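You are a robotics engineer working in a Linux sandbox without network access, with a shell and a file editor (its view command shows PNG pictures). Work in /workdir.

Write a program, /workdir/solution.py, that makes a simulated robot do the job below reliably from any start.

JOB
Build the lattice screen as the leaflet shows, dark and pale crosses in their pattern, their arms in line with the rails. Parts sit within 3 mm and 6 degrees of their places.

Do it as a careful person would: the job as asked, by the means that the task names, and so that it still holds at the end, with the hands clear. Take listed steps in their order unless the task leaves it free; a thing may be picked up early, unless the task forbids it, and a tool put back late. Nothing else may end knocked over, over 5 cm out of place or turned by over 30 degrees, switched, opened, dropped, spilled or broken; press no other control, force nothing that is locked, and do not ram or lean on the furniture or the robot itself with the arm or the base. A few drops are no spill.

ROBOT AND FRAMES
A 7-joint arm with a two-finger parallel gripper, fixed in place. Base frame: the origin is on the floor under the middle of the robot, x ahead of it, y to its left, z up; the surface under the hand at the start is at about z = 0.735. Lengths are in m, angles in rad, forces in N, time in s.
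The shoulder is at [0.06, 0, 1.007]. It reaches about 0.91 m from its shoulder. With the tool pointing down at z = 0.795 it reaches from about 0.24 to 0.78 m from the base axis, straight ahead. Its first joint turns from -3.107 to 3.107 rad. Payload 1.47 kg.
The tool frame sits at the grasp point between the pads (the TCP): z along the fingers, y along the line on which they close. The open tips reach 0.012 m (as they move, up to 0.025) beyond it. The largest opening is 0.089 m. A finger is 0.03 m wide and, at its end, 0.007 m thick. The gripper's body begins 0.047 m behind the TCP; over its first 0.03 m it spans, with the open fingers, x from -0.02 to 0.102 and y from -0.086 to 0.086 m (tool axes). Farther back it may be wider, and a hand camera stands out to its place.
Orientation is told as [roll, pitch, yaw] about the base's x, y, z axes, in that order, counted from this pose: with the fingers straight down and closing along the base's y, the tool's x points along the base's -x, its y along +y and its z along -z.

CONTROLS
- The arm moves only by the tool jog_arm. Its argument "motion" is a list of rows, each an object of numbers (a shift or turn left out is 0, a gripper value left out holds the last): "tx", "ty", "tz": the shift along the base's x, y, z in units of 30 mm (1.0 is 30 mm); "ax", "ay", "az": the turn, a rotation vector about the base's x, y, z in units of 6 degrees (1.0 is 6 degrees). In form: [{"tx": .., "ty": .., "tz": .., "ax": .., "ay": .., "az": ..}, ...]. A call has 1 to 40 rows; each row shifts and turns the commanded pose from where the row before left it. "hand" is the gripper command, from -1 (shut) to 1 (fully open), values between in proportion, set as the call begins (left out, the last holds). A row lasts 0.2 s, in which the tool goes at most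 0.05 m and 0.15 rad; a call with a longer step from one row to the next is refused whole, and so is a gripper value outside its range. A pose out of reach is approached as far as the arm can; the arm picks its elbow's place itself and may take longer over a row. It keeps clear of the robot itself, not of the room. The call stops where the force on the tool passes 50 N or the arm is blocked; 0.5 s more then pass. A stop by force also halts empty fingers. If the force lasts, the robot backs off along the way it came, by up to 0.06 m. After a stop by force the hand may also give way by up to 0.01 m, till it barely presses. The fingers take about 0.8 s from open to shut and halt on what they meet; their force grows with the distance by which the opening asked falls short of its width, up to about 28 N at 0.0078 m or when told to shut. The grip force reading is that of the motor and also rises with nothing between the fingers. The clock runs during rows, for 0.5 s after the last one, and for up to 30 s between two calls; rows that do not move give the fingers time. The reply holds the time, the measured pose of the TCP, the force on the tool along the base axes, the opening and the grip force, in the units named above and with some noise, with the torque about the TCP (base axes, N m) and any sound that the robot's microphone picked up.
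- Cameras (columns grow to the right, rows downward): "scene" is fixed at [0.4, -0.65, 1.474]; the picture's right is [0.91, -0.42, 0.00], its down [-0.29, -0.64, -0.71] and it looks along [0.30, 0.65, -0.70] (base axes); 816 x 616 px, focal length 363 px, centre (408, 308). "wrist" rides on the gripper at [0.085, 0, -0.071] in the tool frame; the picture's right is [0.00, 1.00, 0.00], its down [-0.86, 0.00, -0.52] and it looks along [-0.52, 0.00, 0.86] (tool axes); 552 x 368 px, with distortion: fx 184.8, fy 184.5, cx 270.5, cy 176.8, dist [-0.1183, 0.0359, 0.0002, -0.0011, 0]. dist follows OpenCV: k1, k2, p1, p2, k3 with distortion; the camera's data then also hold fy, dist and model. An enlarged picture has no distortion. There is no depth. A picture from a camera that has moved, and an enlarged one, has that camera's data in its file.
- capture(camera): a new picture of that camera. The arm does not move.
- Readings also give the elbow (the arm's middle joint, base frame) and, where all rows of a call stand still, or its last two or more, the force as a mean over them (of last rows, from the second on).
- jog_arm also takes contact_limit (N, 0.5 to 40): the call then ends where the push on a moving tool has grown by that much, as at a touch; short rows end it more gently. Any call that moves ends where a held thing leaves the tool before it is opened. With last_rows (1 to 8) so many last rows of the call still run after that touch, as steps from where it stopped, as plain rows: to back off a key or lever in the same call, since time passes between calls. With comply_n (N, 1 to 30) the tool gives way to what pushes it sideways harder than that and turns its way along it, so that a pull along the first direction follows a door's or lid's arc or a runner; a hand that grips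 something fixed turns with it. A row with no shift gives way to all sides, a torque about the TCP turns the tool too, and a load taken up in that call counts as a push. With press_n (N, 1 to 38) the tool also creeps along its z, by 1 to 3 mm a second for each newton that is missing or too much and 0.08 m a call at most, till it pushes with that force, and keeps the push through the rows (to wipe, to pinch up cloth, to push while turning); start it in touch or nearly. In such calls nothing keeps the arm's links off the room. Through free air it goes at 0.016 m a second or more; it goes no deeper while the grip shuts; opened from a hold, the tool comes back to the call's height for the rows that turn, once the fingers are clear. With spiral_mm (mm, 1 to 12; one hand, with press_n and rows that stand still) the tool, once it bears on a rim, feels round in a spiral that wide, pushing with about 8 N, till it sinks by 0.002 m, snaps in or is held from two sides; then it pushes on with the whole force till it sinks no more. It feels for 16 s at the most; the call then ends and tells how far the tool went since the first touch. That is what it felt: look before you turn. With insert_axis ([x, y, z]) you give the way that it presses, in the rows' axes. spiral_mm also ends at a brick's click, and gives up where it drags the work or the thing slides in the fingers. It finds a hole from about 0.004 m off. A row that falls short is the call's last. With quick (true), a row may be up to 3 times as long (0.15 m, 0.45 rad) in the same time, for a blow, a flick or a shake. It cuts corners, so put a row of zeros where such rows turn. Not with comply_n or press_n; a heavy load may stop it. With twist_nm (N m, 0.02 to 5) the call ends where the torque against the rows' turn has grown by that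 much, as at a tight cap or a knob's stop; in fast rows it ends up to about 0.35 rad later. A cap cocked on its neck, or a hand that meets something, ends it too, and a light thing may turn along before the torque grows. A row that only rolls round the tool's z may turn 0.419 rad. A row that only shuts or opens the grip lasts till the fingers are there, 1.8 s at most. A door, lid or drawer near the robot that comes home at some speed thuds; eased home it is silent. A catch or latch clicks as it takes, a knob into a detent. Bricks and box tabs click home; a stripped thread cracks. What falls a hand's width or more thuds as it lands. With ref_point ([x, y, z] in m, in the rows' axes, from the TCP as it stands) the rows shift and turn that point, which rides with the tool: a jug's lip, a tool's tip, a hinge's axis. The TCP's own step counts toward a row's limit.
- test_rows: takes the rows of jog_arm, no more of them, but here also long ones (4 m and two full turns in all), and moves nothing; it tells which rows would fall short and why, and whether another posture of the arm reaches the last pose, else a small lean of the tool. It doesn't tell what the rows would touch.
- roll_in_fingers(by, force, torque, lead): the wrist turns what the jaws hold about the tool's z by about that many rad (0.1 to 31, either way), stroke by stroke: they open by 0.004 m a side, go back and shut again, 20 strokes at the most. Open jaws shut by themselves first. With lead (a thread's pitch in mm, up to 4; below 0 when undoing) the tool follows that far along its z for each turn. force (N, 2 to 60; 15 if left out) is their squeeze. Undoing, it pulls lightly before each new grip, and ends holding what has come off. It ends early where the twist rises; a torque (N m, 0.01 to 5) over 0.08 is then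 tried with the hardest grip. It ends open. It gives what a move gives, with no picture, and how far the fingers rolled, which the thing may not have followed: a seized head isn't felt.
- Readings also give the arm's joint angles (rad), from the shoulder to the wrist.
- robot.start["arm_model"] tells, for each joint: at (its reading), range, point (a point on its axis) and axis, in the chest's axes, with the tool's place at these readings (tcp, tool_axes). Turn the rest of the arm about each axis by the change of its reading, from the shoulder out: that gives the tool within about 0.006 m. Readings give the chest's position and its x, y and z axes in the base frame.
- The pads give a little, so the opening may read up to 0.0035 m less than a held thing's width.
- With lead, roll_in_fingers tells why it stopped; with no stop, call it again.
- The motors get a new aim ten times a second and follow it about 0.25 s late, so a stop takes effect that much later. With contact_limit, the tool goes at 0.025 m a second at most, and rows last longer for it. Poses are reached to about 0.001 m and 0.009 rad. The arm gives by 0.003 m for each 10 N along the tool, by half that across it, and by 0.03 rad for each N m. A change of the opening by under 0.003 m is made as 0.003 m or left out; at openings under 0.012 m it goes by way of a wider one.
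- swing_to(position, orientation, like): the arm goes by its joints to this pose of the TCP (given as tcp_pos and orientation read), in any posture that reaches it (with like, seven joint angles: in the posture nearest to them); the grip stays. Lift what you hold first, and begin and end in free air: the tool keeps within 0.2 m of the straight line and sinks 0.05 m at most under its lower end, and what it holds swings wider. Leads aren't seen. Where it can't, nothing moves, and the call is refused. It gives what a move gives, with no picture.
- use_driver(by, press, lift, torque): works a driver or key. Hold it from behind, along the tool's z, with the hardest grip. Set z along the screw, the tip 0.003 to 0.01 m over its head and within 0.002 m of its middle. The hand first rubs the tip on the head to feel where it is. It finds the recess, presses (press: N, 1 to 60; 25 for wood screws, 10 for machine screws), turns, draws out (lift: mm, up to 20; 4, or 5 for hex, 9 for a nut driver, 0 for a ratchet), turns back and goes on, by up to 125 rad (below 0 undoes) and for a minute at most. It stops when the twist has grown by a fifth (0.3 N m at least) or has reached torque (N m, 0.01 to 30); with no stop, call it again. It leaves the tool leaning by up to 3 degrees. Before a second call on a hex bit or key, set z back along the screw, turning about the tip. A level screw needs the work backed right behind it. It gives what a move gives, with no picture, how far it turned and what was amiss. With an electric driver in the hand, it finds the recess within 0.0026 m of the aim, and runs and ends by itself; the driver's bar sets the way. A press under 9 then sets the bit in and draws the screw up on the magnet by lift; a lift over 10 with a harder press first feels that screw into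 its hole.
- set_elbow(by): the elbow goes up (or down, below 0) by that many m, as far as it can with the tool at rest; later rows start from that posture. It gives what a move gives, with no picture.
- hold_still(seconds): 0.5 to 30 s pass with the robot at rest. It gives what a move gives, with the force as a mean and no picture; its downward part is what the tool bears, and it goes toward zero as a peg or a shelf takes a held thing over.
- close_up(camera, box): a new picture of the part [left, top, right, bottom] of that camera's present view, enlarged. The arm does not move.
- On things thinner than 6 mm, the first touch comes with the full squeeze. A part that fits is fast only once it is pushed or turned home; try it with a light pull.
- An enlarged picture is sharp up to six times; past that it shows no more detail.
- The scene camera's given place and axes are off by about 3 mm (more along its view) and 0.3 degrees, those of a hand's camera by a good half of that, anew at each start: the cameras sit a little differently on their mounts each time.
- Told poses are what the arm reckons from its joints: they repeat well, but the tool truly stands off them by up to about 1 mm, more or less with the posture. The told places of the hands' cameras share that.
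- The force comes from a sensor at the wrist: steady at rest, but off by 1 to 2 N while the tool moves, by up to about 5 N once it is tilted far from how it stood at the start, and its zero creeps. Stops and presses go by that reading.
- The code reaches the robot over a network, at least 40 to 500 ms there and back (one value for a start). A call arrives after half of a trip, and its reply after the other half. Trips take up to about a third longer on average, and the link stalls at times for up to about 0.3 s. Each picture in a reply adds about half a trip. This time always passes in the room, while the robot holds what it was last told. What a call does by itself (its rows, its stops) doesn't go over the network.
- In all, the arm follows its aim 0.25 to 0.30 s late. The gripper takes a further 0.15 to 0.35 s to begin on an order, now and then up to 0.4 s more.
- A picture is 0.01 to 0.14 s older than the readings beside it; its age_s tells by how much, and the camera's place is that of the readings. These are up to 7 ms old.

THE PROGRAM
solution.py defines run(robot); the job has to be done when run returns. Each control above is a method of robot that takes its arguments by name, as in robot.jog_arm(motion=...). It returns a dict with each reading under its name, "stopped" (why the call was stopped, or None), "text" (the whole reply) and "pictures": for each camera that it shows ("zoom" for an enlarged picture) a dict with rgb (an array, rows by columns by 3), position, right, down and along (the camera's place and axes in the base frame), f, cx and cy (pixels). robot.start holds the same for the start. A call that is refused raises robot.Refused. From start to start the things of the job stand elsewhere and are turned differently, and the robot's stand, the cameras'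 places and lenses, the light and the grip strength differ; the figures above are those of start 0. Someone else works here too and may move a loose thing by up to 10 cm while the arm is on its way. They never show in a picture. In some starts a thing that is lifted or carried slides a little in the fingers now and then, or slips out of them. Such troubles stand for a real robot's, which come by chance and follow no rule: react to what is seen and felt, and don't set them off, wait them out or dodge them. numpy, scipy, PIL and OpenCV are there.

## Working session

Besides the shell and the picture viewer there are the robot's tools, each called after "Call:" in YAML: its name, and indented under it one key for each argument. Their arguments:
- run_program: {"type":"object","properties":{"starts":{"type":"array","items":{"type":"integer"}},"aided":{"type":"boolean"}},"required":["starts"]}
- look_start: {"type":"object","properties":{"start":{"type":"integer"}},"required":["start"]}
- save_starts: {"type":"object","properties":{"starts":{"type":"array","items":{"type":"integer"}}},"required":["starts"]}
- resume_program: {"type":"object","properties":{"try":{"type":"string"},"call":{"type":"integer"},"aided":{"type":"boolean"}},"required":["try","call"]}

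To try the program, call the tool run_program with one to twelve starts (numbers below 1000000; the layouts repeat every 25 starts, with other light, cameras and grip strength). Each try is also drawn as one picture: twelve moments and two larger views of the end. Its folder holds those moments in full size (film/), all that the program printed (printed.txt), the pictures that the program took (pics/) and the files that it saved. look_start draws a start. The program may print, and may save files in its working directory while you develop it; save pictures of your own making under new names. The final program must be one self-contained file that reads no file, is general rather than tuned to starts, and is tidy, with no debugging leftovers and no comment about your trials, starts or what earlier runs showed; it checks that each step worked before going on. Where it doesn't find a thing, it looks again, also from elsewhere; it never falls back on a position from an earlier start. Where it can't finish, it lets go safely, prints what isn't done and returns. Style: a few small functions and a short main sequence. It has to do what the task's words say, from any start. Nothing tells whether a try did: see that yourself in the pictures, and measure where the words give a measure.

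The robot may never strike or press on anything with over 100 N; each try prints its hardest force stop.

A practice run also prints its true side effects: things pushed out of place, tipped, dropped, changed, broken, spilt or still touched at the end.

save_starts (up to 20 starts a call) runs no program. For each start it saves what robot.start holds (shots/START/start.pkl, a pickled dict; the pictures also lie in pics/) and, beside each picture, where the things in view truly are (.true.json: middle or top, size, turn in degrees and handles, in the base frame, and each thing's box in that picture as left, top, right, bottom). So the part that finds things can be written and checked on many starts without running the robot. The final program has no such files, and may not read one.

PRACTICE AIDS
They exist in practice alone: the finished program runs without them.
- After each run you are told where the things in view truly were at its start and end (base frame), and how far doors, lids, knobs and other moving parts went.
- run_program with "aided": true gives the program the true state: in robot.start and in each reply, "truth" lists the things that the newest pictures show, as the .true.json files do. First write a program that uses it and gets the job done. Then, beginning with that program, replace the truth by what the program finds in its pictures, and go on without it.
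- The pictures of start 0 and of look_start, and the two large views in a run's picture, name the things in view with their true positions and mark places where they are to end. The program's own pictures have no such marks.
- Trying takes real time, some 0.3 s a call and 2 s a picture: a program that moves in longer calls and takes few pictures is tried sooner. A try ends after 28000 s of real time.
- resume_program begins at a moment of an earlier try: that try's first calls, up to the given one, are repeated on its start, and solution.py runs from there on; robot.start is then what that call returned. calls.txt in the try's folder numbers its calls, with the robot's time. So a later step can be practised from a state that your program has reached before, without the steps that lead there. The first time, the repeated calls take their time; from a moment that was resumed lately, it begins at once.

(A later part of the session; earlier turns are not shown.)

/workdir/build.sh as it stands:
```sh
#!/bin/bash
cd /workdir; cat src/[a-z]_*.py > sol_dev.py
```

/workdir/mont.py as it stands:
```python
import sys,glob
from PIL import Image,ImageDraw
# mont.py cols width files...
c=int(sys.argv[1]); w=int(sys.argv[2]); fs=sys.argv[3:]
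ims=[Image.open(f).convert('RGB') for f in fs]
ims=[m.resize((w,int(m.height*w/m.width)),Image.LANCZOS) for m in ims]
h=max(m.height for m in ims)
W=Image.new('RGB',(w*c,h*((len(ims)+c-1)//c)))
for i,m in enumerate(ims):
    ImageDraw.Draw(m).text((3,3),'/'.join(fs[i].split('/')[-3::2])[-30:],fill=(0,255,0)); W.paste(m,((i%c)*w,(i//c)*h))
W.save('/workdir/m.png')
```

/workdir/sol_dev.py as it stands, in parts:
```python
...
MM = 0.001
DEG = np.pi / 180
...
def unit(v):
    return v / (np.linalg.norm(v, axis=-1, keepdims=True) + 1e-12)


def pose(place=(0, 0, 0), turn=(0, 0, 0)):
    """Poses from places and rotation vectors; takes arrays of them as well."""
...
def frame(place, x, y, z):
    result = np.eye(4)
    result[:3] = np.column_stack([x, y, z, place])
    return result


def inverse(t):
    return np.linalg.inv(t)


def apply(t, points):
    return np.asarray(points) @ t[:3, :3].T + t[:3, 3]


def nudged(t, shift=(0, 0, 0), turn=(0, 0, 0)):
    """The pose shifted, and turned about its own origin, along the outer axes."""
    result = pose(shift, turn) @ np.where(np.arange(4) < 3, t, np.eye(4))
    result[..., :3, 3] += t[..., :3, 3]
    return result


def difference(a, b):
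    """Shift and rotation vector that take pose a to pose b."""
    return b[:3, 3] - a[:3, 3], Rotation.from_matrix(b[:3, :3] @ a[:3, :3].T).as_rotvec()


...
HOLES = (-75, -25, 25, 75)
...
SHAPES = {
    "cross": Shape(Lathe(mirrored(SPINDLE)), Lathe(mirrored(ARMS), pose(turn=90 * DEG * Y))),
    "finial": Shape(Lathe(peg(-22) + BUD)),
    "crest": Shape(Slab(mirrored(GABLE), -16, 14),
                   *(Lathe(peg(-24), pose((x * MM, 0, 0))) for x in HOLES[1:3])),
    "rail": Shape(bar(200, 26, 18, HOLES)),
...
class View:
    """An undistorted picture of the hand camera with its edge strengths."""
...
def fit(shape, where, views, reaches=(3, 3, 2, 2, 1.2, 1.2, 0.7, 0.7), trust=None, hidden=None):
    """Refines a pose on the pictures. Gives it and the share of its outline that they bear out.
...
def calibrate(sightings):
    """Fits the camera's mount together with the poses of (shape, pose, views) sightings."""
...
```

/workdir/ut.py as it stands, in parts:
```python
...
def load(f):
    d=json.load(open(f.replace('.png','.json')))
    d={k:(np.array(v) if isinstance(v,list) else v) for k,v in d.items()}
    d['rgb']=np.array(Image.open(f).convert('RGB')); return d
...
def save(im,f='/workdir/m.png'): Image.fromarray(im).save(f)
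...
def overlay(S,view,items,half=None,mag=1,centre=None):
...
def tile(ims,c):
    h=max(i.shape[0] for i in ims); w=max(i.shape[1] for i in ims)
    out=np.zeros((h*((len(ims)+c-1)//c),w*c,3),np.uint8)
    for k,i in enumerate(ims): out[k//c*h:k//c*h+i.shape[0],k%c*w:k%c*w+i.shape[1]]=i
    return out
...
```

```bash
cd /workdir; cat > src/c_arm.py <<'E'


# ---------------------------------------------------------------- arm

DOWN = frame((0, 0, 0), -X, Y, -Z)
WRIST_CAMERA = frame((0.085, 0, -0.071), Y, (-0.856, 0, -0.517), (-0.517, 0, 0.856))


class Linkage:
    """The arm's kinematics, with the elbow up and the third joint at zero."""

    def __init__(self, start):
        model = start["arm_model"]
        chest = frame(start["chest position"], *start["chest axes"])
        self.at, self.range = np.array(model["at"]), np.array(model["range"])
        self.points = apply(chest, model["point"])
        self.axes = unit(np.array(model["axis"]) @ chest[:3, :3].T)
        self.tool = chest @ frame(model["tcp"], *model["tool_axes"])
        self.shoulder = self.points[0]

    def forward(self, angles):
        """Tool poses, and the points and axes of the joints, for rows of joint angles."""
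        link, points, axes = pose(np.zeros((len(angles), 3))), [], []
        for point, axis, turn in zip(self.points, self.axes, (angles - self.at).T):
            points.append(link[:, :3, :3] @ point + link[:, :3, 3])
            axes.append(link[:, :3, :3] @ axis)
            link = link @ pose(point, turn[:, None] * axis) @ pose(-point)
        return link @ self.tool, np.stack(points, 1), np.stack(axes, 1)

    def solve(self, tools):
        """Joint angles for tool poses, and whether each lies well within reach."""
        place = tools[:, :3, 3] - 0.2 * tools[:, :3, 2] - self.shoulder
        azimuth = np.arctan2(place[:, 1], place[:, 0])
        angles = np.tile([0, 0.3, 0, 1.6, 0, 1.3, 0], (len(tools), 1))
        angles[:, 0] = azimuth
        angles[:, 6] = azimuth - np.arctan2(tools[:, 1, 0] + tools[:, 0, 1], tools[:, 0, 0] - tools[:, 1, 1])
        free = [0, 1, 3, 4, 5, 6]
        for _ in range(14):
            reached, points, axes = self.forward(angles)
            turn = Rotation.from_matrix(tools[:, :3, :3] @ reached[:, :3, :3].transpose(0, 2, 1))
            error = np.c_[tools[:, :3, 3] - reached[:, :3, 3], 0.3 * turn.as_rotvec()]
            slopes = np.dstack([np.cross(axes, reached[:, None, :3, 3] - points), 0.3 * axes])[:, free]
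            step = np.linalg.solve(slopes @ slopes.transpose(0, 2, 1) + 1e-5 * np.eye(6),
                                   slopes @ error[..., None])[..., 0]
            angles[:, free] += step / np.maximum(1, abs(step).max(axis=1, keepdims=True) / 0.5)
            angles[:, 3] = np.minimum(angles[:, 3], 2.66)
        angles[:, 6] = (angles[:, 6] + np.pi) % (2 * np.pi) - np.pi
        within = (angles > self.range[:, 0] + 0.06) & (angles < self.range[:, 1] - 0.06)
        return angles, within.all(axis=1) & (np.linalg.norm(error, axis=1) < MM) & (angles[:, 5] > 0.12)
E
./build.sh; python3 - <<'E'
import sol_dev as S, pickle, numpy as np, time
for s in (0,3,7):
    st=pickle.load(open(f'shots/{s}/start.pkl','rb')); L=S.Linkage(st)
    T=S.pose(st['tcp_pos'],[0,0,st['orientation'][2]])@S.DOWN
    print(L.solve(T[None]),st['joint angles'])
for tilt in (-45,-30,0,15,30,45,60):
    r=np.arange(0.1,1.0,0.005)
    T=S.pose(np.c_[r+0.06,0*r,0*r+0.78],[0,-np.radians(tilt),0])@S.pose(turn=[0,0,-1.5])@S.DOWN
    t=time.time(); q,ok=L.solve(T); print(tilt,r[ok].min(),r[ok].max(),q[ok][-1].round(2),q[ok][0].round(2),round(time.time()-t,3))
E
```

```text
(array([[ 9.79207230e-01,  3.49125759e-02,  0.00000000e+00,
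         1.92636765e+00, -7.80417271e-05,  1.18043498e+00,
        -2.16217870e+00]]), array([ True])) [0.976, 0.035, 0.003, 1.925, 0.0, 1.18, -2.162]
(array([[ 1.57865282e+00,  1.49121370e-01,  0.00000000e+00,
         1.76152816e+00, -5.59374542e-05,  1.23098007e+00,
        -1.56287842e+00]]), array([ True])) [1.571, 0.15, 0.01, 1.761, -0.002, 1.232, -1.56]
(array([[ 1.00109882e+00, -2.91152986e-01,  0.00000000e+00,
         2.22238413e+00,  2.26963668e-05,  1.21033885e+00,
        -2.14042607e+00]]), array([ True])) [0.953, -0.291, 0.044, 2.222, 0.012, 1.21, -2.15]
-45 0.16000000000000006 0.5250000000000004 [-0.    1.28  0.    0.6   0.    2.05 -1.64] [ 0.    0.08  0.    2.66  0.    1.18 -1.64] 0.019
-30 0.22500000000000012 0.5900000000000004 [-0.    1.3   0.    0.5   0.    1.86 -1.64] [ 0.    0.01  0.    2.65  0.    1.   -1.64] 0.018
0 0.3600000000000002 0.7250000000000005 [-0.    1.37  0.    0.38  0.    1.39 -1.64] [ 0.    0.03  0.    2.65  0.    0.46 -1.64] 0.018
15 0.4400000000000003 0.7850000000000006 [-0.    1.34  0.    0.52  0.    1.02 -1.64] [ 0.    0.17  0.    2.58  0.    0.12 -1.64] 0.019
30 0.7000000000000005 0.8350000000000006 [-0.    1.41  0.    0.52  0.    0.69 -1.64] [-0.    0.77  0.    1.72  0.    0.13 -1.64] 0.018
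45 0.8450000000000006 0.8650000000000007 [-0.    1.45  0.    0.6  -0.    0.3  -1.64] [-0.    1.27  0.    0.94 -0.    0.15 -1.64] 0.019Traceback (most recent call last):
  File "<stdin>", line 9, in <module>
    return umr_minimum(a, axis, None, out, keepdims, initial, where)
ValueError: zero-size array to reduction operation minimum which has no identity
```

```bash
cd /workdir; python3 - <<'E'
s=open('src/c_arm.py').read()
a=s.index("        free = [0")
s=s[:a]+'''        ease = np.array([0, 0, 2e-5, 0, 4e-6, 0, 0])
        for _ in range(14):
            reached, points, axes = self.forward(angles)
            turn = Rotation.from_matrix(tools[:, :3, :3] @ reached[:, :3, :3].transpose(0, 2, 1))
            error = np.c_[tools[:, :3, 3] - reached[:, :3, 3], 0.3 * turn.as_rotvec()]
            slopes = np.dstack([np.cross(axes, reached[:, None, :3, 3] - points), 0.3 * axes])
            step = np.linalg.solve(slopes @ slopes.transpose(0, 2, 1) + np.diag(ease + 1e-5),
                                   slopes @ error[..., None] - (ease * angles)[..., None])[..., 0]
            angles += step / np.maximum(1, abs(step).max(axis=1, keepdims=True) / 0.5)
            angles[:, 3] = np.maximum(angles[:, 3], 0.45)
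        angles[:, 6] = (angles[:, 6] + np.pi) % (2 * np.pi) - np.pi
        within = (angles > self.range[:, 0] + 0.06) & (angles < self.range[:, 1] - 0.06)
        within[:, [2, 4]] &= abs(angles[:, [2, 4]]) < (0.7, 1.4)
        return angles, within.all(axis=1) & (np.linalg.norm(error, axis=1) < MM)
'''
s=s.replace("with the elbow up and the third joint at zero","with the elbow up and as little swivel as may be")
open('src/c_arm.py','w').write(s)
E
./build.sh; python3 - <<'E'
import sol_dev as S, pickle, numpy as np, time
st=pickle.load(open(f'shots/0/start.pkl','rb')); L=S.Linkage(st)
for roll in (0,20,45):
  for tilt in (-45,0,30,45,60):
    r=np.arange(0.1,1.0,0.005)
    T=S.pose(np.c_[r+0.06,0*r,0*r+0.78],[np.radians(roll),-np.radians(tilt),0])@S.pose(turn=[0,0,-1.5])@S.DOWN
    t=time.time(); q,ok=L.solve(T)
    if ok.any(): print(roll,tilt,r[ok].min().round(2),r[ok].max().round(2),ok.sum(),q[ok][-1].round(2),q[ok][0].round(2),round(time.time()-t,3))
E
```

```text
0 -45 0.1 0.53 86 [-0.    1.29 -0.    0.59 -0.    2.05 -1.64] [-0.   -0.08  0.    2.87 -0.    1.14 -1.64] 0.02
0 0 0.23 0.72 99 [-0.    1.24 -0.    0.63 -0.    1.27 -1.64] [-0.   -0.42 -0.    3.09  0.    0.48 -1.64] 0.019
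0 30 0.34 0.84 101 [-0.    1.42 -0.    0.51 -0.    0.7  -1.64] [-0.    0.04  0.    3.09 -0.   -0.51 -1.64] 0.018
0 45 0.34 0.87 106 [-0.    1.45  0.    0.6   0.    0.31 -1.64] [-0.    0.46  0.    3.09 -0.   -1.2  -1.64] 0.018
0 60 0.39 0.88 98 [-0.    1.56  0.    0.59  0.   -0.05 -1.64] [-0.    0.81 -0.    2.87 -0.   -1.59 -1.64] 0.019
20 -45 0.1 0.53 86 [-0.13  1.36  0.04  0.5   0.23  2.1  -1.72] [-0.26 -0.   -0.    2.83  0.13  1.17 -2.01] 0.018
20 0 0.21 0.72 103 [-0.13  1.25  0.06  0.63  0.3   1.31 -1.84] [-0.19 -0.44 -0.07  3.09  0.53  0.65 -2.34] 0.018
20 30 0.59 0.83 49 [-0.11  1.35  0.11  0.63  0.44  0.71 -2.02] [-0.13  0.51  0.12  2.05  1.38  0.3  -2.97] 0.019
20 45 0.68 0.86 36 [-0.08  1.47  0.16  0.55  0.62  0.44 -2.24] [-0.7   0.95  0.63  1.92 -0.47 -0.27 -1.61] 0.018
20 60 0.68 0.81 24 [-0.51  1.4   0.67  1.2  -0.76 -0.25 -1.49] [-0.27  0.98  0.07  1.87 -0.64 -0.82 -1.18] 0.018
45 -45 0.1 0.52 84 [-0.29  1.39  0.08  0.57  0.5   2.13 -1.82] [-0.54  0.25  0.01  2.69  0.23  1.3  -2.37] 0.018
45 0 0.11 0.7 118 [-0.28  1.32  0.12  0.63  0.65  1.44 -2.04] [-0.9  -0.3  -0.03  3.09  0.49  1.07 -2.97] 0.018
45 30 0.19 0.8 57 [-0.24  1.4   0.19  0.61  0.88  0.96 -2.35] [-0.91 -0.16 -0.02  3.1   1.1   1.02  2.71] 0.019
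45 45 0.2 0.84 21 [-0.22  1.48  0.23  0.56  1.1   0.77 -2.61] [-1.14  0.03  0.    3.09  1.21  1.12  2.31] 0.019
45 60 0.1 0.23 27 [-1.2   0.33  0.04  3.    1.39  1.26  1.95] [-2.1   0.32  0.04  3.01  0.46  1.13  2.07] 0.018
```

```bash
cd /workdir; cat > exp_lib.py <<'E'

LOG=open('log.txt','w')
def log(*a): print(*a,file=LOG,flush=True)
def tool(p,yaw,tilt=(0,0,0)): return pose(p,np.radians(tilt))@pose(turn=(0,0,np.radians(yaw)))@DOWN
class E:
    def __init__(s,robot): s.robot=robot; s.r=robot.start; s.L=Linkage(robot.start); s.n=0
    @property
    def T(s):
        T=DOWN.copy(); T[:3,:3]=Rotation.from_euler('xyz',s.r['orientation']).as_matrix()@DOWN[:3,:3]; T[:3,3]=s.r['tcp_pos']; return T
    def say(s,*a):
        r=s.r; s.n+=1; log(s.n,*a,'|',r['clock'],r['tcp_pos'],r['orientation'],'F',r['force'],'T',r['torque'],'gap',r['finger_gap'],r['grip_force'],'j3',r['joint angles'][2],r['stopped'],[l for l in r['text'].splitlines() if 'sound' in l.lower() or 'heard' in l.lower()])
    def go(s,T,step=0.04,rest=2,**kw):
        d,w=difference(s.T,T)
        n=min(38,int(max(np.linalg.norm(d)/step,np.linalg.norm(w)/0.14))+1)
        row=dict(zip(['tx','ty','tz','ax','ay','az'],map(float,np.r_[d/n/0.03,w/n/np.radians(6)])))
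        s.r=s.robot.jog_arm(motion=[row]*n+[{}]*rest,**kw); s.say('go',T[:3,3].round(4),kw); return s.r
    def swing(s,T):
        q,ok=s.L.solve(T[None])
        s.r=s.robot.swing_to(position=T[:3,3].tolist(),orientation=Rotation.from_matrix(T[:3,:3]@DOWN[:3,:3].T).as_euler('xyz').tolist(),like=q[0].tolist()); s.say('swing',ok)
    def hand(s,gap,n=1):
        s.r=s.robot.jog_arm(motion=[{}]*n,hand=gap/0.0444-1); s.say('hand',gap)
    def zoom(s,P,size):
        x,y,z=apply(inverse(s.T@WRIST_CAMERA),P)
        x,y=x/z,y/z; q=x*x+y*y; k=1-0.1183*q+0.0359*q*q
        u,w=270.5+184.8*x*k,176.8+184.5*y*k; half=184.8*size/z; s.n+=1; log(s.n,'zoom')
        return View(s.robot.close_up(camera='wrist',box=[float(a) for a in (max(0,u-half*1.5),max(0,w-half),min(552,u+half*1.5),min(368,w+half))])['pictures']['zoom'])
    def look(s,P,yaw,dist,size,lean=0):
        """camera axis on P; lean tilts the tool about its y"""
        T=tool((0,0,0),yaw)@pose(turn=(0,np.radians(lean),0)); C=T@WRIST_CAMERA
        T[:3,3]=P-C[:3,3]-dist*C[:3,2]; s.go(T); return s.zoom(P,size)
E
cat > exp1.py <<'E'
import pickle
def run(robot):
    e=E(robot); U=unit(X-Y); V=unit(X+Y)
    truth=robot.start['truth']
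    P=U*-0.005+V*0.572+Z*0.761
    e.swing(tool(P+Z*0.25,-45))
    views=[e.look(P,-45,0.3,0.11),e.look(P,-45,0.3,0.11,-25),e.look(P,-135,0.3,0.11,30),e.look(P,-135,0.3,0.11,0),e.look(P,-225,0.3,0.11),e.look(P,-225,0.3,0.11,-25)]
    foot=SHAPES['foot']; F=pose(P,(0,0,-45*DEG))
    F,sup=fit(foot,F,views,(8,8,6,6,4,3)); log(F.round(4),sup)
    F,=calibrate([(foot,F,views)]); log(F.round(4),difference(np.eye(4),View.mount),fit(foot,F,views)[1])
    F[2,3]=0.761
    picks=[(0.346,0.337),(0.405,0.234),(0.334,0.211),(0.205,0.361)]
    for k,(pk,hx) in enumerate(zip(picks,HOLES)):
        t=min(truth,key=lambda t:np.hypot(t['centre'][0]-pk[0],t['centre'][1]-pk[1])); log(t)
        yaw=(t['yaw']+225)%180-225
        c=np.array(t['centre']); 
        e.go(tool((*e.T[:2,3],0.93),np.degrees(e.r['orientation'][2])),rest=0)
        if abs(yaw-((np.degrees(e.r['orientation'][2])-90)%-360+90))>150: e.go(tool((*e.T[:2,3],0.93),-135),rest=0)
        e.go(tool((*c[:2],0.93),yaw),hand=0.1)
        e.go(tool(c+Z*0.08,yaw)); v=e.zoom(c,0.05)
        C,sup=fit(SHAPES['cross'],pose(c,(0,0,np.radians(yaw))),[v]); log('fit',C[:3,3].round(4),sup)
        e.go(tool(c+Z*0.016,yaw),step=0.02); e.zoom(c,0.05)
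        e.hand(0); e.zoom(c,0.05)
        e.go(tool((*c[:2],0.9),yaw),step=0.02); e.zoom(e.T[:3,3]-Z*0.016,0.05)
        h=apply(F,(hx*MM,0,0)); y2=-45 if yaw>-135 else -225
        h[2]=0.778+0.026+0.016
        e.go(tool((*h[:2],0.9),y2))
        e.go(tool(h+Z*0.012,y2),step=0.02); e.zoom(h-Z*0.02,0.05)
        e.go(tool(h-Z*0.003,y2),contact_limit=4,step=0.003,rest=0); e.zoom(h-Z*0.025,0.05)
        if k%2: e.go(nudged(e.T,-Z*0.006),contact_limit=15,step=0.002,rest=0)
        e.hand(0.045); e.zoom(h-Z*0.025,0.05)
        e.go(tool((*h[:2],0.9),y2),step=0.02)
        if y2==-225: e.go(tool((*h[:2],0.92),-135))
    t=min(truth,key=lambda t:np.hypot(t['centre'][0]-.213,t['centre'][1]-.595)); log(t)
    yaw=(t['yaw']+225)%180-225; c=np.array(t['centre'])
    e.look(P+Z*0.05,-135,0.25,0.08,10)
    e.go(tool((*c[:2],0.95),-135)); e.go(tool((*c[:2],0.9),yaw),hand=0.1); e.zoom(c,0.1)
    e.go(tool(c+Z*0.019,yaw),step=0.02); e.hand(0); e.zoom(c,0.1)
    e.go(tool((*c[:2],0.9),yaw),step=0.02); e.zoom(e.T[:3,3]-Z*0.019,0.1)
    h=F[:3,3].copy(); h[2]=0.778+0.052+0.009+0.019; y2=-45 if yaw>-135 else -225
    e.go(tool((*h[:2],0.9),y2)); e.go(tool(h+Z*0.012,y2),step=0.02); e.zoom(h-Z*0.02,0.1)
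    e.go(tool(h-Z*0.003,y2),contact_limit=4,step=0.003,rest=0); e.zoom(h-Z*0.025,0.1)
    e.go(nudged(e.T,-Z*0.006),contact_limit=15,step=0.002,rest=0)
    e.hand(0.05); e.go(tool((*h[:2],0.95),y2),step=0.02)
    e.look(P+Z*0.05,-135,0.25,0.08,10)
E
cat sol_dev.py exp_lib.py exp1.py > solution.py; python3 -c "import solution"
```

```text
(no output)
```

Call:
run_program:
  starts: [0]
  aided: true

```text
start 0: the program ran to its end; ended at 155 s after 109 calls; force stops 0; side effects: none; picture: runs/007_start0/film.png
truly, at the start (base frame, m): dark turned cross middle [0.152, 0.474, 0.762], turned -49.0 degrees; pale turned cross middle [0.564, 0.031, 0.778], turned 135.0 degrees; pale turned cross middle [0.405, 0.234, 0.778], turned 94.0 degrees; dark turned cross middle [0.228, 0.461, 0.782], turned -150.0 degrees; lattice rail middle [0.213, 0.595, 0.753], turned -45.0 degrees; pale turned cross middle [0.759, 0.233, 0.778], turned 138.0 degrees; dark turned cross middle [0.032, 0.501, 0.778], turned -109.0 degrees; dark turned cross middle [0.346, 0.337, 0.778], turned -140.0 degrees; pale turned cross middle [0.334, 0.211, 0.778], turned -107.0 degrees; lattice rail middle [0.263, 0.645, 0.753], turned -45.0 degrees; dark turned cross middle [0.205, 0.361, 0.778], turned 31.0 degrees; pale turned cross middle [0.404, 0.127, 0.778], turned -138.0 degrees; pale turned cross middle [0.301, 0.272, 0.778], turned -177.0 degrees; dark turned cross middle [0.073, 0.627, 0.778], turned 102.0 degrees; lattice rail middle [0.631, 0.142, 0.753], turned -88.0 degrees; arched crest middle [0.484, 0.453, 0.768], turned -20.0 degrees
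truly, at the end (base frame, m): dark turned cross middle [0.152, 0.474, 0.762], turned -49.0 degrees; pale turned cross middle [0.564, 0.031, 0.778], turned 135.0 degrees; pale turned cross middle [0.384, 0.426, 0.804], turned 135.0 degrees; dark turned cross middle [0.228, 0.461, 0.782], turned -150.0 degrees; lattice rail middle [0.401, 0.408, 0.839], turned -45.0 degrees; pale turned cross middle [0.759, 0.233, 0.778], turned 138.0 degrees; dark turned cross middle [0.032, 0.501, 0.778], turned -109.0 degrees; dark turned cross middle [0.348, 0.461, 0.804], turned 135.0 degrees; pale turned cross middle [0.419, 0.391, 0.804], turned -47.0 degrees; lattice rail middle [0.263, 0.645, 0.753], turned -45.0 degrees; dark turned cross middle [0.454, 0.355, 0.804], turned -46.0 degrees; pale turned cross middle [0.404, 0.127, 0.778], turned -138.0 degrees; pale turned cross middle [0.301, 0.272, 0.778], turned -177.0 degrees; dark turned cross middle [0.073, 0.627, 0.778], turned 102.0 degrees; lattice rail middle [0.631, 0.142, 0.753], turned -88.0 degrees; arched crest middle [0.484, 0.453, 0.768], turned -20.0 degrees
```

```bash
cd /workdir; cut -c1-230 runs/007_start0/log.txt | grep -v zoom | sed -n '1,48p;78,200p'
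```

```text
1 swing [ True] | 1.6 [0.4019, 0.4078, 1.0111] [-0.002, 0.0, -0.789] F [0.5, -0.4, 0.2] T [0.05, 0.08, -0.01] gap 0.0887 0.1 j3 -0.058 None []
2 go [0.3514 0.4576 0.9468] {} | 3.3 [0.3504, 0.4577, 0.9466] [0.002, 0.003, -0.782] F [0.3, -0.1, -0.2] T [0.03, 0.05, 0.0] gap 0.0887 0.0 j3 0.079 None []
4 go [0.3005 0.5084 0.8998] {} | 5.4 [0.3006, 0.5087, 0.9004] [0.005, -0.437, -0.787] F [0.3, -0.2, 0.4] T [0.08, 0.11, 0.01] gap 0.0887 0.1 j3 0.068 None []
6 go [0.3782 0.3852 0.957 ] {} | 9.4 [0.3785, 0.385, 0.9573] [-0.005, 0.524, -2.354] F [0.4, 0.1, -0.2] T [0.01, 0.07, 0.02] gap 0.0887 0.0 j3 -0.063 None []
8 go [0.4505 0.4576 0.9468] {} | 11.5 [0.4503, 0.4577, 0.9464] [0.003, -0.002, -2.358] F [0.1, -0.1, 0.0] T [0.03, 0.01, 0.0] gap 0.0887 0.1 j3 -0.115 None []
10 go [0.4505 0.3584 0.9468] {} | 15.3 [0.4503, 0.358, 0.9471] [-0.005, -0.002, 2.358] F [-0.1, 0.2, 0.2] T [-0.04, -0.01, 0.01] gap 0.0887 0.1 j3 -0.328 None []
12 go [0.5014 0.3076 0.8998] {} | 17.4 [0.5019, 0.3075, 0.8998] [-0.002, -0.433, 2.361] F [-0.1, 0.0, -0.5] T [-0.02, -0.04, -0.02] gap 0.0887 0.0 j3 -0.351 None []
[[ 0.7039  0.7102 -0.0102  0.4012]
 [-0.7103  0.7039 -0.0065  0.4082]
 [ 0.0025  0.0118  0.9999  0.7594]
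 [ 0.      0.      0.      1.    ]] 0.24964837353436403
[[ 0.7063  0.7079 -0.0104  0.4008]
 [-0.7079  0.7062 -0.0072  0.4084]
 [ 0.0022  0.0124  0.9999  0.7603]
 [ 0.      0.      0.      1.    ]] (array([-0.00111371,  0.00035328, -0.00197274]), array([-0.00109162, -0.00140613,  0.00010896])) 0.6506060580061258
{'name': 'dark turned cross', 'centre': [0.346, 0.337, 0.778], 'size': [0.048, 0.02, 0.068], 'yaw': -140.0, 'tilt': 0, 'foot_top_z': [0.744, 0.812]}
14 go [0.5019 0.3075 0.93  ] {} | 19.8 [0.5019, 0.3075, 0.9309] [-0.002, -0.006, 2.355] F [0.2, -0.3, -0.1] T [0.04, 0.03, 0.01] gap 0.0887 0.2 j3 -0.422 None []
15 go [0.346 0.337 0.93 ] {'hand': 0.1} | 23.1 [0.3454, 0.3369, 0.9292] [0.005, 0.003, -2.44] F [0.5, -0.2, 0.0] T [0.02, 0.07, -0.01] gap 0.0487 0.1 j3 -0.197 None []
16 go [0.346 0.337 0.858] {} | 24.6 [0.3465, 0.3374, 0.858] [-0.002, -0.002, -2.442] F [0.1, -0.1, 0.1] T [0.02, 0.02, 0.01] gap 0.0487 0.0 j3 -0.185 None []
fit [0.3458 0.3378 0.7782] 0.6715280618637971
18 go [0.346 0.337 0.794] {} | 26.8 [0.3457, 0.3371, 0.7939] [0.003, 0.005, -2.443] F [0.3, -0.1, 0.4] T [0.02, 0.05, 0.0] gap 0.0487 0.1 j3 -0.244 None []
20 hand 0 | 28.6 [0.3457, 0.3371, 0.794] [0.003, 0.005, -2.443] F [0.4, -0.1, 0.4] T [0.01, 0.05, 0.0] gap 0.0203 28.3 j3 -0.244 None []
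22 go [0.346 0.337 0.9  ] {} | 31.2 [0.3454, 0.3367, 0.9] [-0.002, -0.003, -2.445] F [0.8, -0.2, -0.1] T [0.04, 0.12, 0.0] gap 0.0203 27.9 j3 -0.243 None []
24 go [0.3478 0.4615 0.9   ] {} | 34.7 [0.3478, 0.4615, 0.8999] [0.0, 0.0, 2.356] F [0.4, -0.3, 0.1] T [0.05, 0.05, 0.0] gap 0.0203 27.3 j3 -0.288 None []
25 go [0.3478 0.4615 0.832 ] {} | 36.6 [0.3482, 0.4613, 0.832] [0.0, 0.0, 2.356] F [0.3, -0.2, 0.0] T [0.03, 0.04, 0.0] gap 0.0203 28.4 j3 -0.262 None []
27 go [0.3478 0.4615 0.817 ] {'contact_limit': 4} | 39.0 [0.3479, 0.4609, 0.82] [0.002, 0.002, 2.356] F [0.3, 0.0, 0.5] T [-0.01, 0.06, 0.01] gap 0.0203 28.1 j3 -0.255 stopped in row 6: the force on the tool changed by as much as 
29 hand 0.045 | 40.8 [0.3479, 0.4609, 0.82] [0.0, 0.002, 2.356] F [0.4, 0.1, 0.1] T [-0.01, 0.06, 0.01] gap 0.0447 0.2 j3 -0.255 None []
31 go [0.3478 0.4615 0.9   ] {} | 43.1 [0.348, 0.4621, 0.8998] [0.0, 0.002, 2.356] F [0.1, -0.3, -0.1] T [0.05, 0.02, -0.01] gap 0.0447 0.1 j3 -0.267 None []
32 go [0.3478 0.4615 0.92  ] {} | 46.6 [0.3476, 0.461, 0.92] [0.002, -0.003, -2.36] F [0.4, 0.1, -0.3] T [-0.01, 0.06, -0.01] gap 0.0447 0.1 j3 -0.045 None []
{'name': 'pale turned cross', 'centre': [0.405, 0.234, 0.778], 'size': [0.048, 0.02, 0.068], 'yaw': 94.0, 'tilt': 0, 'foot_top_z': [0.744, 0.812]}
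33 go [0.3476 0.461  0.93  ] {} | 47.5 [0.3474, 0.4608, 0.9304] [0.002, -0.001, -2.36] F [0.8, -0.4, 0.1] T [0.08, 0.12, 0.0] gap 0.0447 0.1 j3 -0.044 None []
34 go [0.405 0.234 0.93 ] {'hand': 0.1} | 50.0 [0.4046, 0.2334, 0.9292] [-0.002, 0.005, -1.497] F [0.2, -0.1, -0.2] T [0.02, 0.03, 0.0] gap 0.0487 0.1 j3 -0.183 None []
35 go [0.405 0.234 0.858] {} | 51.5 [0.4055, 0.2341, 0.8587] [0.002, -0.003, -1.506] F [0.1, -0.1, 0.0] T [0.01, 0.03, -0.01] gap 0.0487 0.1 j3 -0.178 None []
fit [0.4047 0.2353 0.7801] 0.5706401673087189
37 go [0.405 0.234 0.794] {} | 53.7 [0.4048, 0.2343, 0.794] [0.0, -0.005, -1.498] F [0.3, 0.1, -0.1] T [-0.02, 0.06, 0.0] gap 0.0487 0.1 j3 -0.26 None []
39 hand 0 | 55.5 [0.4049, 0.2344, 0.794] [0.0, -0.005, -1.498] F [0.1, 0.0, 0.1] T [-0.01, 0.02, 0.0] gap 0.0203 27.4 j3 -0.26 None []
41 go [0.405 0.234 0.9  ] {} | 58.0 [0.405, 0.2337, 0.9002] [-0.005, 0.002, -1.498] F [0.2, -0.1, -0.2] T [0.01, 0.05, -0.01] gap 0.0203 27.6 j3 -0.251 None []
43 go [0.3831 0.4261 0.9   ] {} | 60.6 [0.3832, 0.4269, 0.8995] [0.005, 0.005, -0.791] F [0.0, 0.0, -0.1] T [-0.01, 0.0, -0.01] gap 0.0203 28.1 j3 -0.045 None []
44 go [0.3831 0.4261 0.832 ] {} | 62.5 [0.3833, 0.4259, 0.8319] [0.0, -0.005, -0.782] F [-0.1, 0.1, 0.3] T [-0.02, -0.01, -0.01] gap 0.0203 27.8 j3 -0.089 None []
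46 go [0.3831 0.4261 0.817 ] {'contact_limit': 4} | 64.8 [0.3835, 0.4255, 0.8197] [-0.003, 0.003, -0.791] F [0.3, -0.4, 0.6] T [0.07, 0.06, 0.0] gap 0.0203 27.6 j3 -0.082 stopped in row 5: the force on the tool changed by as much 
48 go [0.3835 0.4255 0.8137] {'contact_limit': 15} | 66.5 [0.3838, 0.4262, 0.8193] [-0.001, 0.003, -0.791] F [-3.3, -4.8, 11.0] T [-0.07, 0.12, -0.01] gap 0.0203 28.4 j3 -0.082 None []
49 hand 0.045 | 68.9 [0.3838, 0.4262, 0.8193] [-0.003, 0.003, -0.791] F [0.0, -0.4, 0.5] T [0.06, 0.01, -0.01] gap 0.0447 0.1 j3 -0.08 None []
51 go [0.3831 0.4261 0.9   ] {} | 71.3 [0.3827, 0.4255, 0.8943] [0.002, -0.005, -0.78] F [0.8, 0.1, 0.1] T [-0.01, 0.11, -0.01] gap 0.0447 0.1 j3 -0.072 None []
{'name': 'pale turned cross', 'centre': [0.334, 0.211, 0.778], 'size': [0.048, 0.02, 0.068], 'yaw': -107.0, 'tilt': 0, 'foot_top_z': [0.744, 0.812]}
52 go [0.3827 0.4255 0.93  ] {} | 72.2 [0.3823, 0.4256, 0.9292] [-0.002, 0.004, -0.78] F [0.3, -0.2, -0.4] T [0.02, 0.04, -0.01] gap 0.0447 0.1 j3 -0.063 None []
53 go [0.334 0.211 0.93 ] {'hand': 0.1} | 74.9 [0.3344, 0.211, 0.9303] [0.0, 0.0, -1.873] F [-0.1, -0.2, 0.3] T [0.04, 0.0, -0.01] gap 0.0487 0.1 j3 -0.18 None []
54 go [0.334 0.211 0.858] {} | 76.3 [0.3343, 0.2104, 0.8579] [-0.002, -0.004, -1.862] F [0.6, -0.1, 0.1] T [0.02, 0.1, -0.01] gap 0.0487 0.0 j3 -0.192 None []
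fit [0.3346 0.2124 0.7799] 0.5651225342235614
98 go [0.213 0.595 0.9  ] {} | 138.9 [0.2127, 0.5945, 0.9007] [-0.002, 0.0, 2.358] F [0.1, 0.0, -0.4] T [-0.01, 0.03, -0.01] gap 0.0261 28.2 j3 -0.037 None []
100 go [0.4008 0.4084 0.9   ] {} | 141.7 [0.4013, 0.4083, 0.8998] [-0.002, 0.0, 2.358] F [-0.2, 0.0, -0.6] T [0.0, -0.03, -0.01] gap 0.0261 27.9 j3 -0.154 None []
101 go [0.4008 0.4084 0.87  ] {} | 143.2 [0.4008, 0.4083, 0.8702] [0.0, 0.0, 2.358] F [0.5, -0.3, -0.6] T [0.05, 0.08, -0.01] gap 0.0261 27.9 j3 -0.147 None []
103 go [0.4008 0.4084 0.855 ] {'contact_limit': 4} | 145.5 [0.4008, 0.4088, 0.8589] [0.0, 0.0, 2.349] F [0.0, -0.1, 0.8] T [0.02, 0.06, 0.0] gap 0.0261 27.9 j3 -0.195 stopped in row 6: the force on the tool changed by as much as w
105 go [0.4008 0.4088 0.8529] {'contact_limit': 15} | 147.3 [0.4011, 0.4092, 0.8588] [-0.002, -0.002, 2.349] F [-2.0, -1.6, 9.9] T [-0.11, 0.09, -0.01] gap 0.0261 27.6 j3 -0.195 None []
106 hand 0.05 | 149.0 [0.4009, 0.409, 0.8588] [0.0, -0.002, 2.351] F [0.0, -0.3, 0.2] T [0.04, 0.0, -0.01] gap 0.0499 0.1 j3 -0.194 None []
107 go [0.4008 0.4084 0.95  ] {} | 151.1 [0.4002, 0.4076, 0.9437] [0.005, 0.002, 2.36] F [0.1, -0.1, 0.1] T [0.01, 0.02, -0.01] gap 0.0499 0.0 j3 -0.194 None []
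108 go [0.4142 0.4213 0.9595] {} | 154.6 [0.4148, 0.4208, 0.9589] [-0.004, 0.175, -2.358] F [-0.1, -0.6, -0.2] T [0.08, -0.01, 0.0] gap 0.0499 0.0 j3 -0.037 None []
```

```bash
cd /workdir; ls runs/007_start0/pics | grep png | tr '\n' ' '; P=runs/007_start0/pics; python3 mont.py 3 552 $P/017_zoom.png $P/019_zoom.png $P/021_zoom.png $P/023_zoom.png $P/045_zoom.png $P/047_zoom.png $P/099_zoom.png $P/102_zoom.png $P/109_zoom.png
```

```text
000_scene.png 000_wrist.png 003_zoom.png 006_zoom.png 008_zoom.png 011_zoom.png 013_zoom.png 016_zoom.png 021_zoom.png 023_zoom.png 026_zoom.png 028_zoom.png 032_zoom.png 034_zoom.png 037_zoom.png 044_zoom.png 047_zoom.png 049_zoom.png 052_zoom.png 055_zoom.png 058_zoom.png 061_zoom.png 068_zoom.png 070_zoom.png 072_zoom.png 075_zoom.png 078_zoom.png 081_zoom.png 083_zoom.png 090_zoom.png 092_zoom.png 094_zoom.png 097_zoom.png 100_zoom.png 103_zoom.png 106_zoom.png 111_zoom.png 115_zoom.png 118_zoom.png 121_zoom.png 124_zoom.png 126_zoom.png 132_zoom.png Traceback (most recent call last):
  File "/workdir/mont.py", line 5, in <module>
    ims=[Image.open(f).convert('RGB') for f in fs]
         ~~~~~~~~~~^^^
    fp = builtins.open(filename, "rb")
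FileNotFoundError: [Errno 2] No such file or directory: 'runs/007_start0/pics/017_zoom.png'
```

View /workdir/m.png

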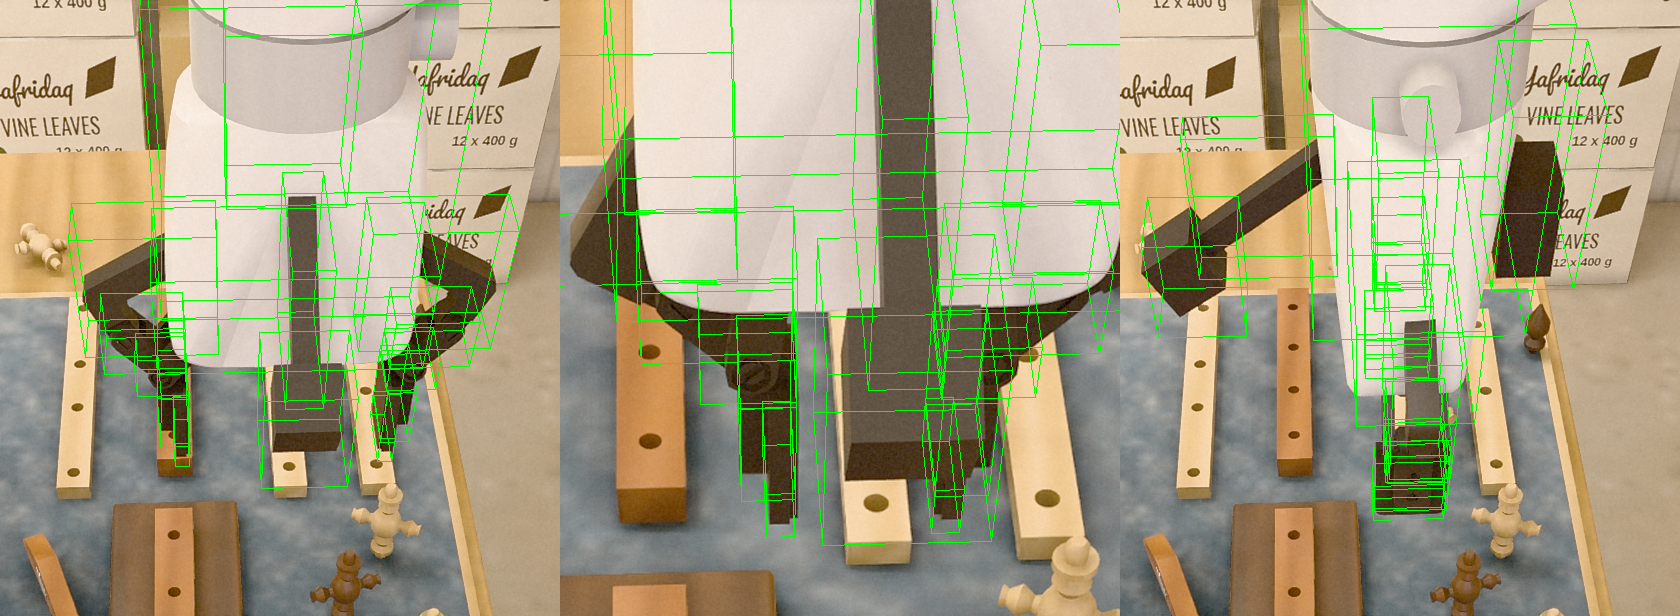

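```bash
cd /workdir; sed -i '1a import os; os.path.exists("m.png") and os.remove("m.png")' mont.py; P=runs/007_start0/pics; python3 mont.py 3 552 $(for i in 021 023 026 028 052 055 121 124 132; do echo $P/${i}_zoom.png; done); sed -n 28,36p runs/007_start0/calls.txt | cut -c1-200
```

```text
28 39.1 s close_up
29 40.8 s jog_arm
30 40.9 s close_up
31 43.1 s jog_arm
32 46.6 s jog_arm
33 47.5 s jog_arm
34 50.0 s jog_arm
35 51.5 s jog_arm
36 51.6 s close_up
```

View /workdir/m.png

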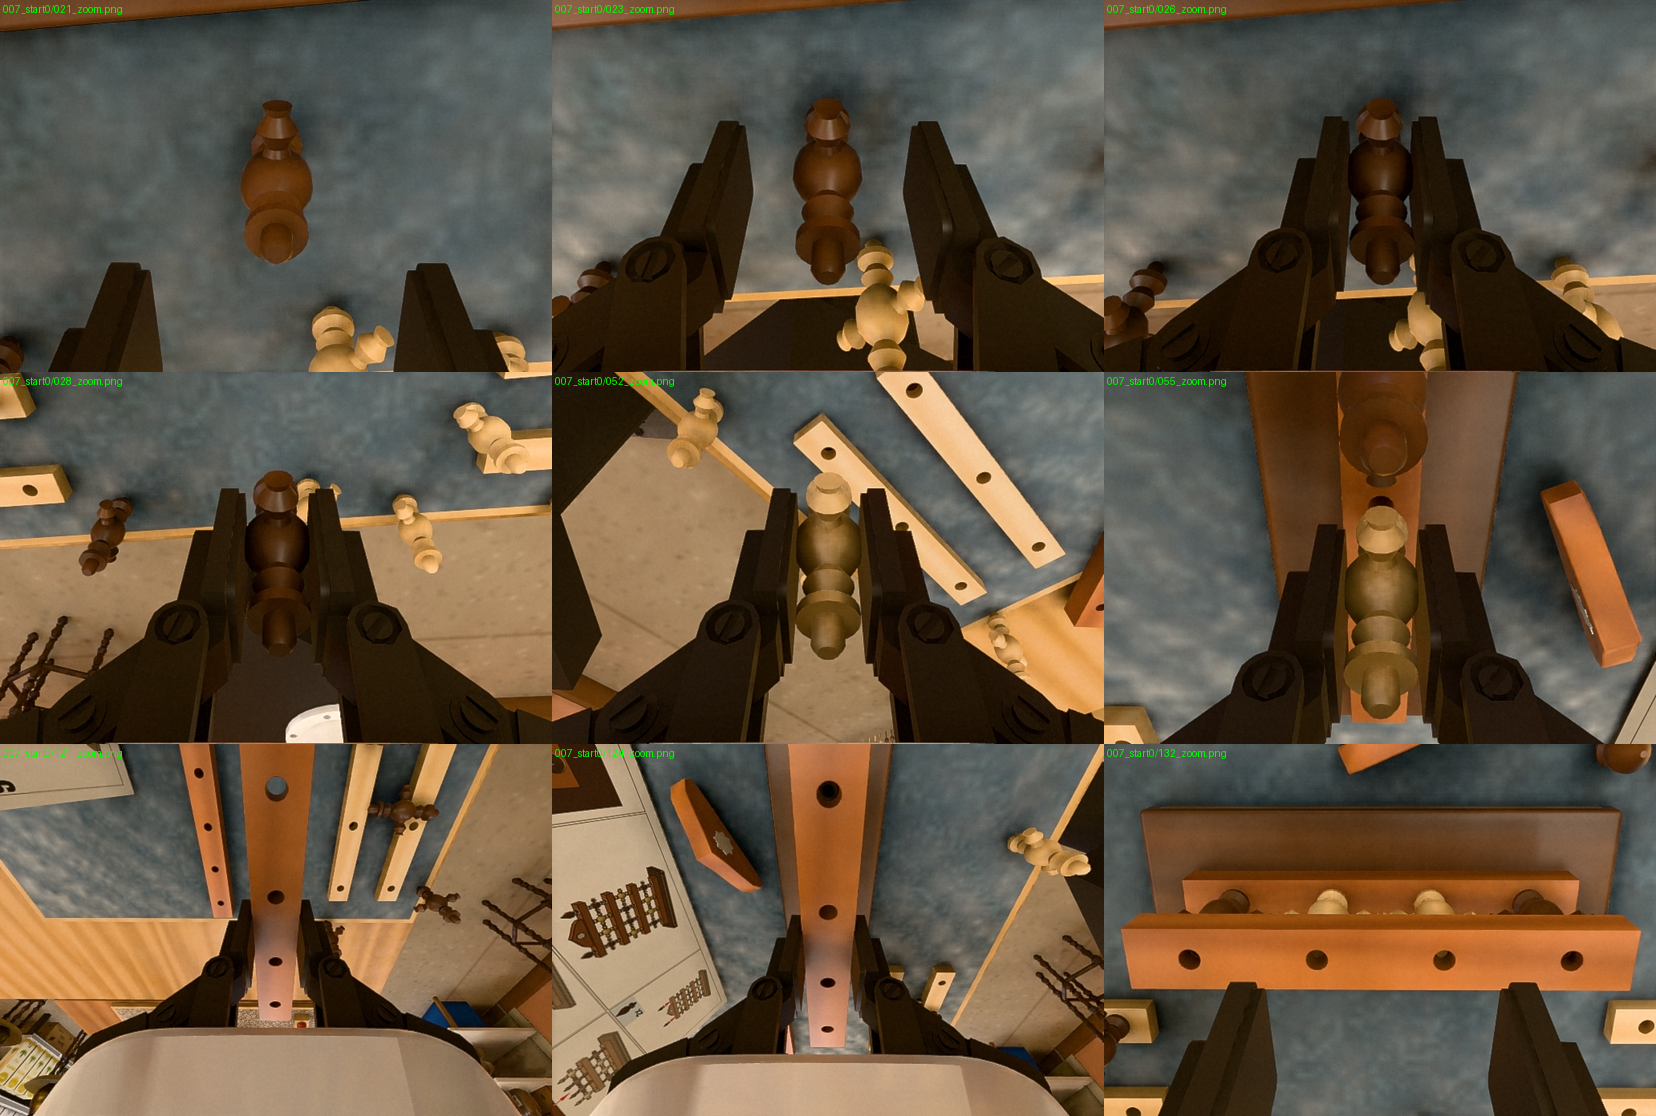

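```bash
cd /workdir
cat > exp2.py <<'E'
def run(robot):
    e=E(robot); U=unit(X-Y); V=unit(X+Y)
    P=U*-0.005+V*0.572+Z*0.761
    e.swing(tool(P+Z*0.25,-45))
    def around(P,yaws,dist,size,lean):
        for y in yaws:
            e.look(np.array(P),y,dist,size,lean)
    around(P,(-45,-90,-135,-180,-225),0.3,0.11,0)
    around(P,(-225,-135,-45),0.3,0.11,-25)
    around(P,(-45,-135),0.3,0.11,30)
    # pale cross (yaw 138) far right, pale cross .405 .234 (94), finial, crest
    e.go(tool((0.45,0.25,0.97),-135))
    c=(0.405,0.234,0.778)
    around(c,(-176,-130,-86,-40,4),0.22,0.042,-30)
    around(c,(4,-86),0.2,0.042,0)
    e.go(tool((0.45,0.35,0.97),-60))
    around((0.484,0.453,0.768),(-20,-65),0.22,0.05,0)
    around((0.484,0.453,0.768),(-65,-20,20,40),0.25,0.05,-25)
    e.go(tool((0.45,0.35,0.97),-60))
    around(P+U*0.24-V*0.12,(-45,-135,-225),0.25,0.09,0)
    e.go(tool((0.45,0.35,0.97),-135))
    around(P+U*0.255+V*0.075,(-135,-45),0.25,0.09,0)
E
cat sol_dev.py exp_lib.py exp2.py > solution.py; python3 -c "import solution"; grep -h -A3 finial shots/*/pics/000_scene.true.json | head -0; python3 - <<'E'
import ut
for s in range(12):
    print(s,[(t['centre'],t['tilt']) for t in ut.truth(s) if 'finial' in t['name']])
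E
```

```text
0 []
1 []
2 []
3 []
4 []
5 []
6 []
7 []
8 []
9 []
10 []
11 []
```

Call:
run_program:
  starts: [0]

```text
start 0: the program ran to its end; ended at 91 s after 61 calls; force stops 0; side effects: none; picture: runs/008_start0/film.png
truly, at the start (base frame, m): dark turned cross middle [0.152, 0.474, 0.762], turned -49.0 degrees; pale turned cross middle [0.564, 0.031, 0.778], turned 135.0 degrees; pale turned cross middle [0.405, 0.234, 0.778], turned 94.0 degrees; dark turned cross middle [0.228, 0.461, 0.782], turned -150.0 degrees; lattice rail middle [0.213, 0.595, 0.753], turned -45.0 degrees; pale turned cross middle [0.759, 0.233, 0.778], turned 138.0 degrees; dark turned cross middle [0.032, 0.501, 0.778], turned -109.0 degrees; dark turned cross middle [0.346, 0.337, 0.778], turned -140.0 degrees; pale turned cross middle [0.334, 0.211, 0.778], turned -107.0 degrees; lattice rail middle [0.263, 0.645, 0.753], turned -45.0 degrees; dark turned cross middle [0.205, 0.361, 0.778], turned 31.0 degrees; pale turned cross middle [0.404, 0.127, 0.778], turned -138.0 degrees; pale turned cross middle [0.301, 0.272, 0.778], turned -177.0 degrees; dark turned cross middle [0.073, 0.627, 0.778], turned 102.0 degrees; lattice rail middle [0.631, 0.142, 0.753], turned -88.0 degrees; arched crest middle [0.484, 0.453, 0.768], turned -20.0 degrees
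truly, at the end (base frame, m): dark turned cross middle [0.152, 0.474, 0.762], turned -49.0 degrees; pale turned cross middle [0.564, 0.031, 0.778], turned 135.0 degrees; pale turned cross middle [0.405, 0.234, 0.778], turned 94.0 degrees; dark turned cross middle [0.228, 0.461, 0.782], turned -150.0 degrees; lattice rail middle [0.213, 0.595, 0.753], turned -45.0 degrees; pale turned cross middle [0.759, 0.233, 0.778], turned 138.0 degrees; dark turned cross middle [0.032, 0.501, 0.778], turned -109.0 degrees; dark turned cross middle [0.346, 0.337, 0.778], turned -140.0 degrees; pale turned cross middle [0.334, 0.211, 0.778], turned -107.0 degrees; lattice rail middle [0.263, 0.645, 0.753], turned -45.0 degrees; dark turned cross middle [0.205, 0.361, 0.778], turned 31.0 degrees; pale turned cross middle [0.404, 0.127, 0.778], turned -138.0 degrees; pale turned cross middle [0.301, 0.272, 0.778], turned -177.0 degrees; dark turned cross middle [0.073, 0.627, 0.778], turned 102.0 degrees; lattice rail middle [0.631, 0.142, 0.753], turned -88.0 degrees; arched crest middle [0.484, 0.453, 0.768], turned -20.0 degrees
```

```bash
cd /workdir; cat > t_fit.py <<'E'
import sol_dev as S, ut, glob, numpy as np
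from sol_dev import *
fs=sorted(glob.glob('runs/008_start0/pics/*_zoom.png')); V=[View(ut.load(f)) for f in fs]; print(len(V))
F=pose((0.4008,0.4084,0.761),(0,0,-45*DEG)); C=pose((0.405,0.234,0.778),(0,0,94*DEG)); R=pose((0.484,0.453,0.768),(0,0,-20*DEG))
sg=[(SHAPES['foot'],F,V[:10]),(SHAPES['cross'],C,V[10:17]),(SHAPES['crest'],R,V[17:23])]
ps=calibrate(sg[:2]); print([np.round(d,5) for d in difference(np.eye(4),View.mount)])
ps.append(fit(*sg[2])[0])
for p,(sh,_,v) in zip(ps,sg): print(p[:3,3].round(4),np.degrees(Rotation.from_matrix(p[:3,:3]).as_rotvec()).round(2),fit(sh,p,v)[1])
ims=[ut.overlay(S,V[i],[(SHAPES['cross'],ps[1])],0.04,800) for i in (10,12)]
ut.save(ut.tile(ims,2))
E
python3 t_fit.py
```

```text
28
[array([-0.00116,  0.00039, -0.00098]), array([-0.00091, -0.00114, -0.0005 ])]
[0.4007 0.4085 0.7605] [  0.89  -0.29 -45.02] 0.6141603818644795
[0.405  0.2342 0.7778] [ 5.00e-02 -4.00e-02  9.44e+01] 0.6515832426264033
[0.4836 0.4525 0.7674] [ -0.26   0.26 -20.22] 0.611102508184424
```

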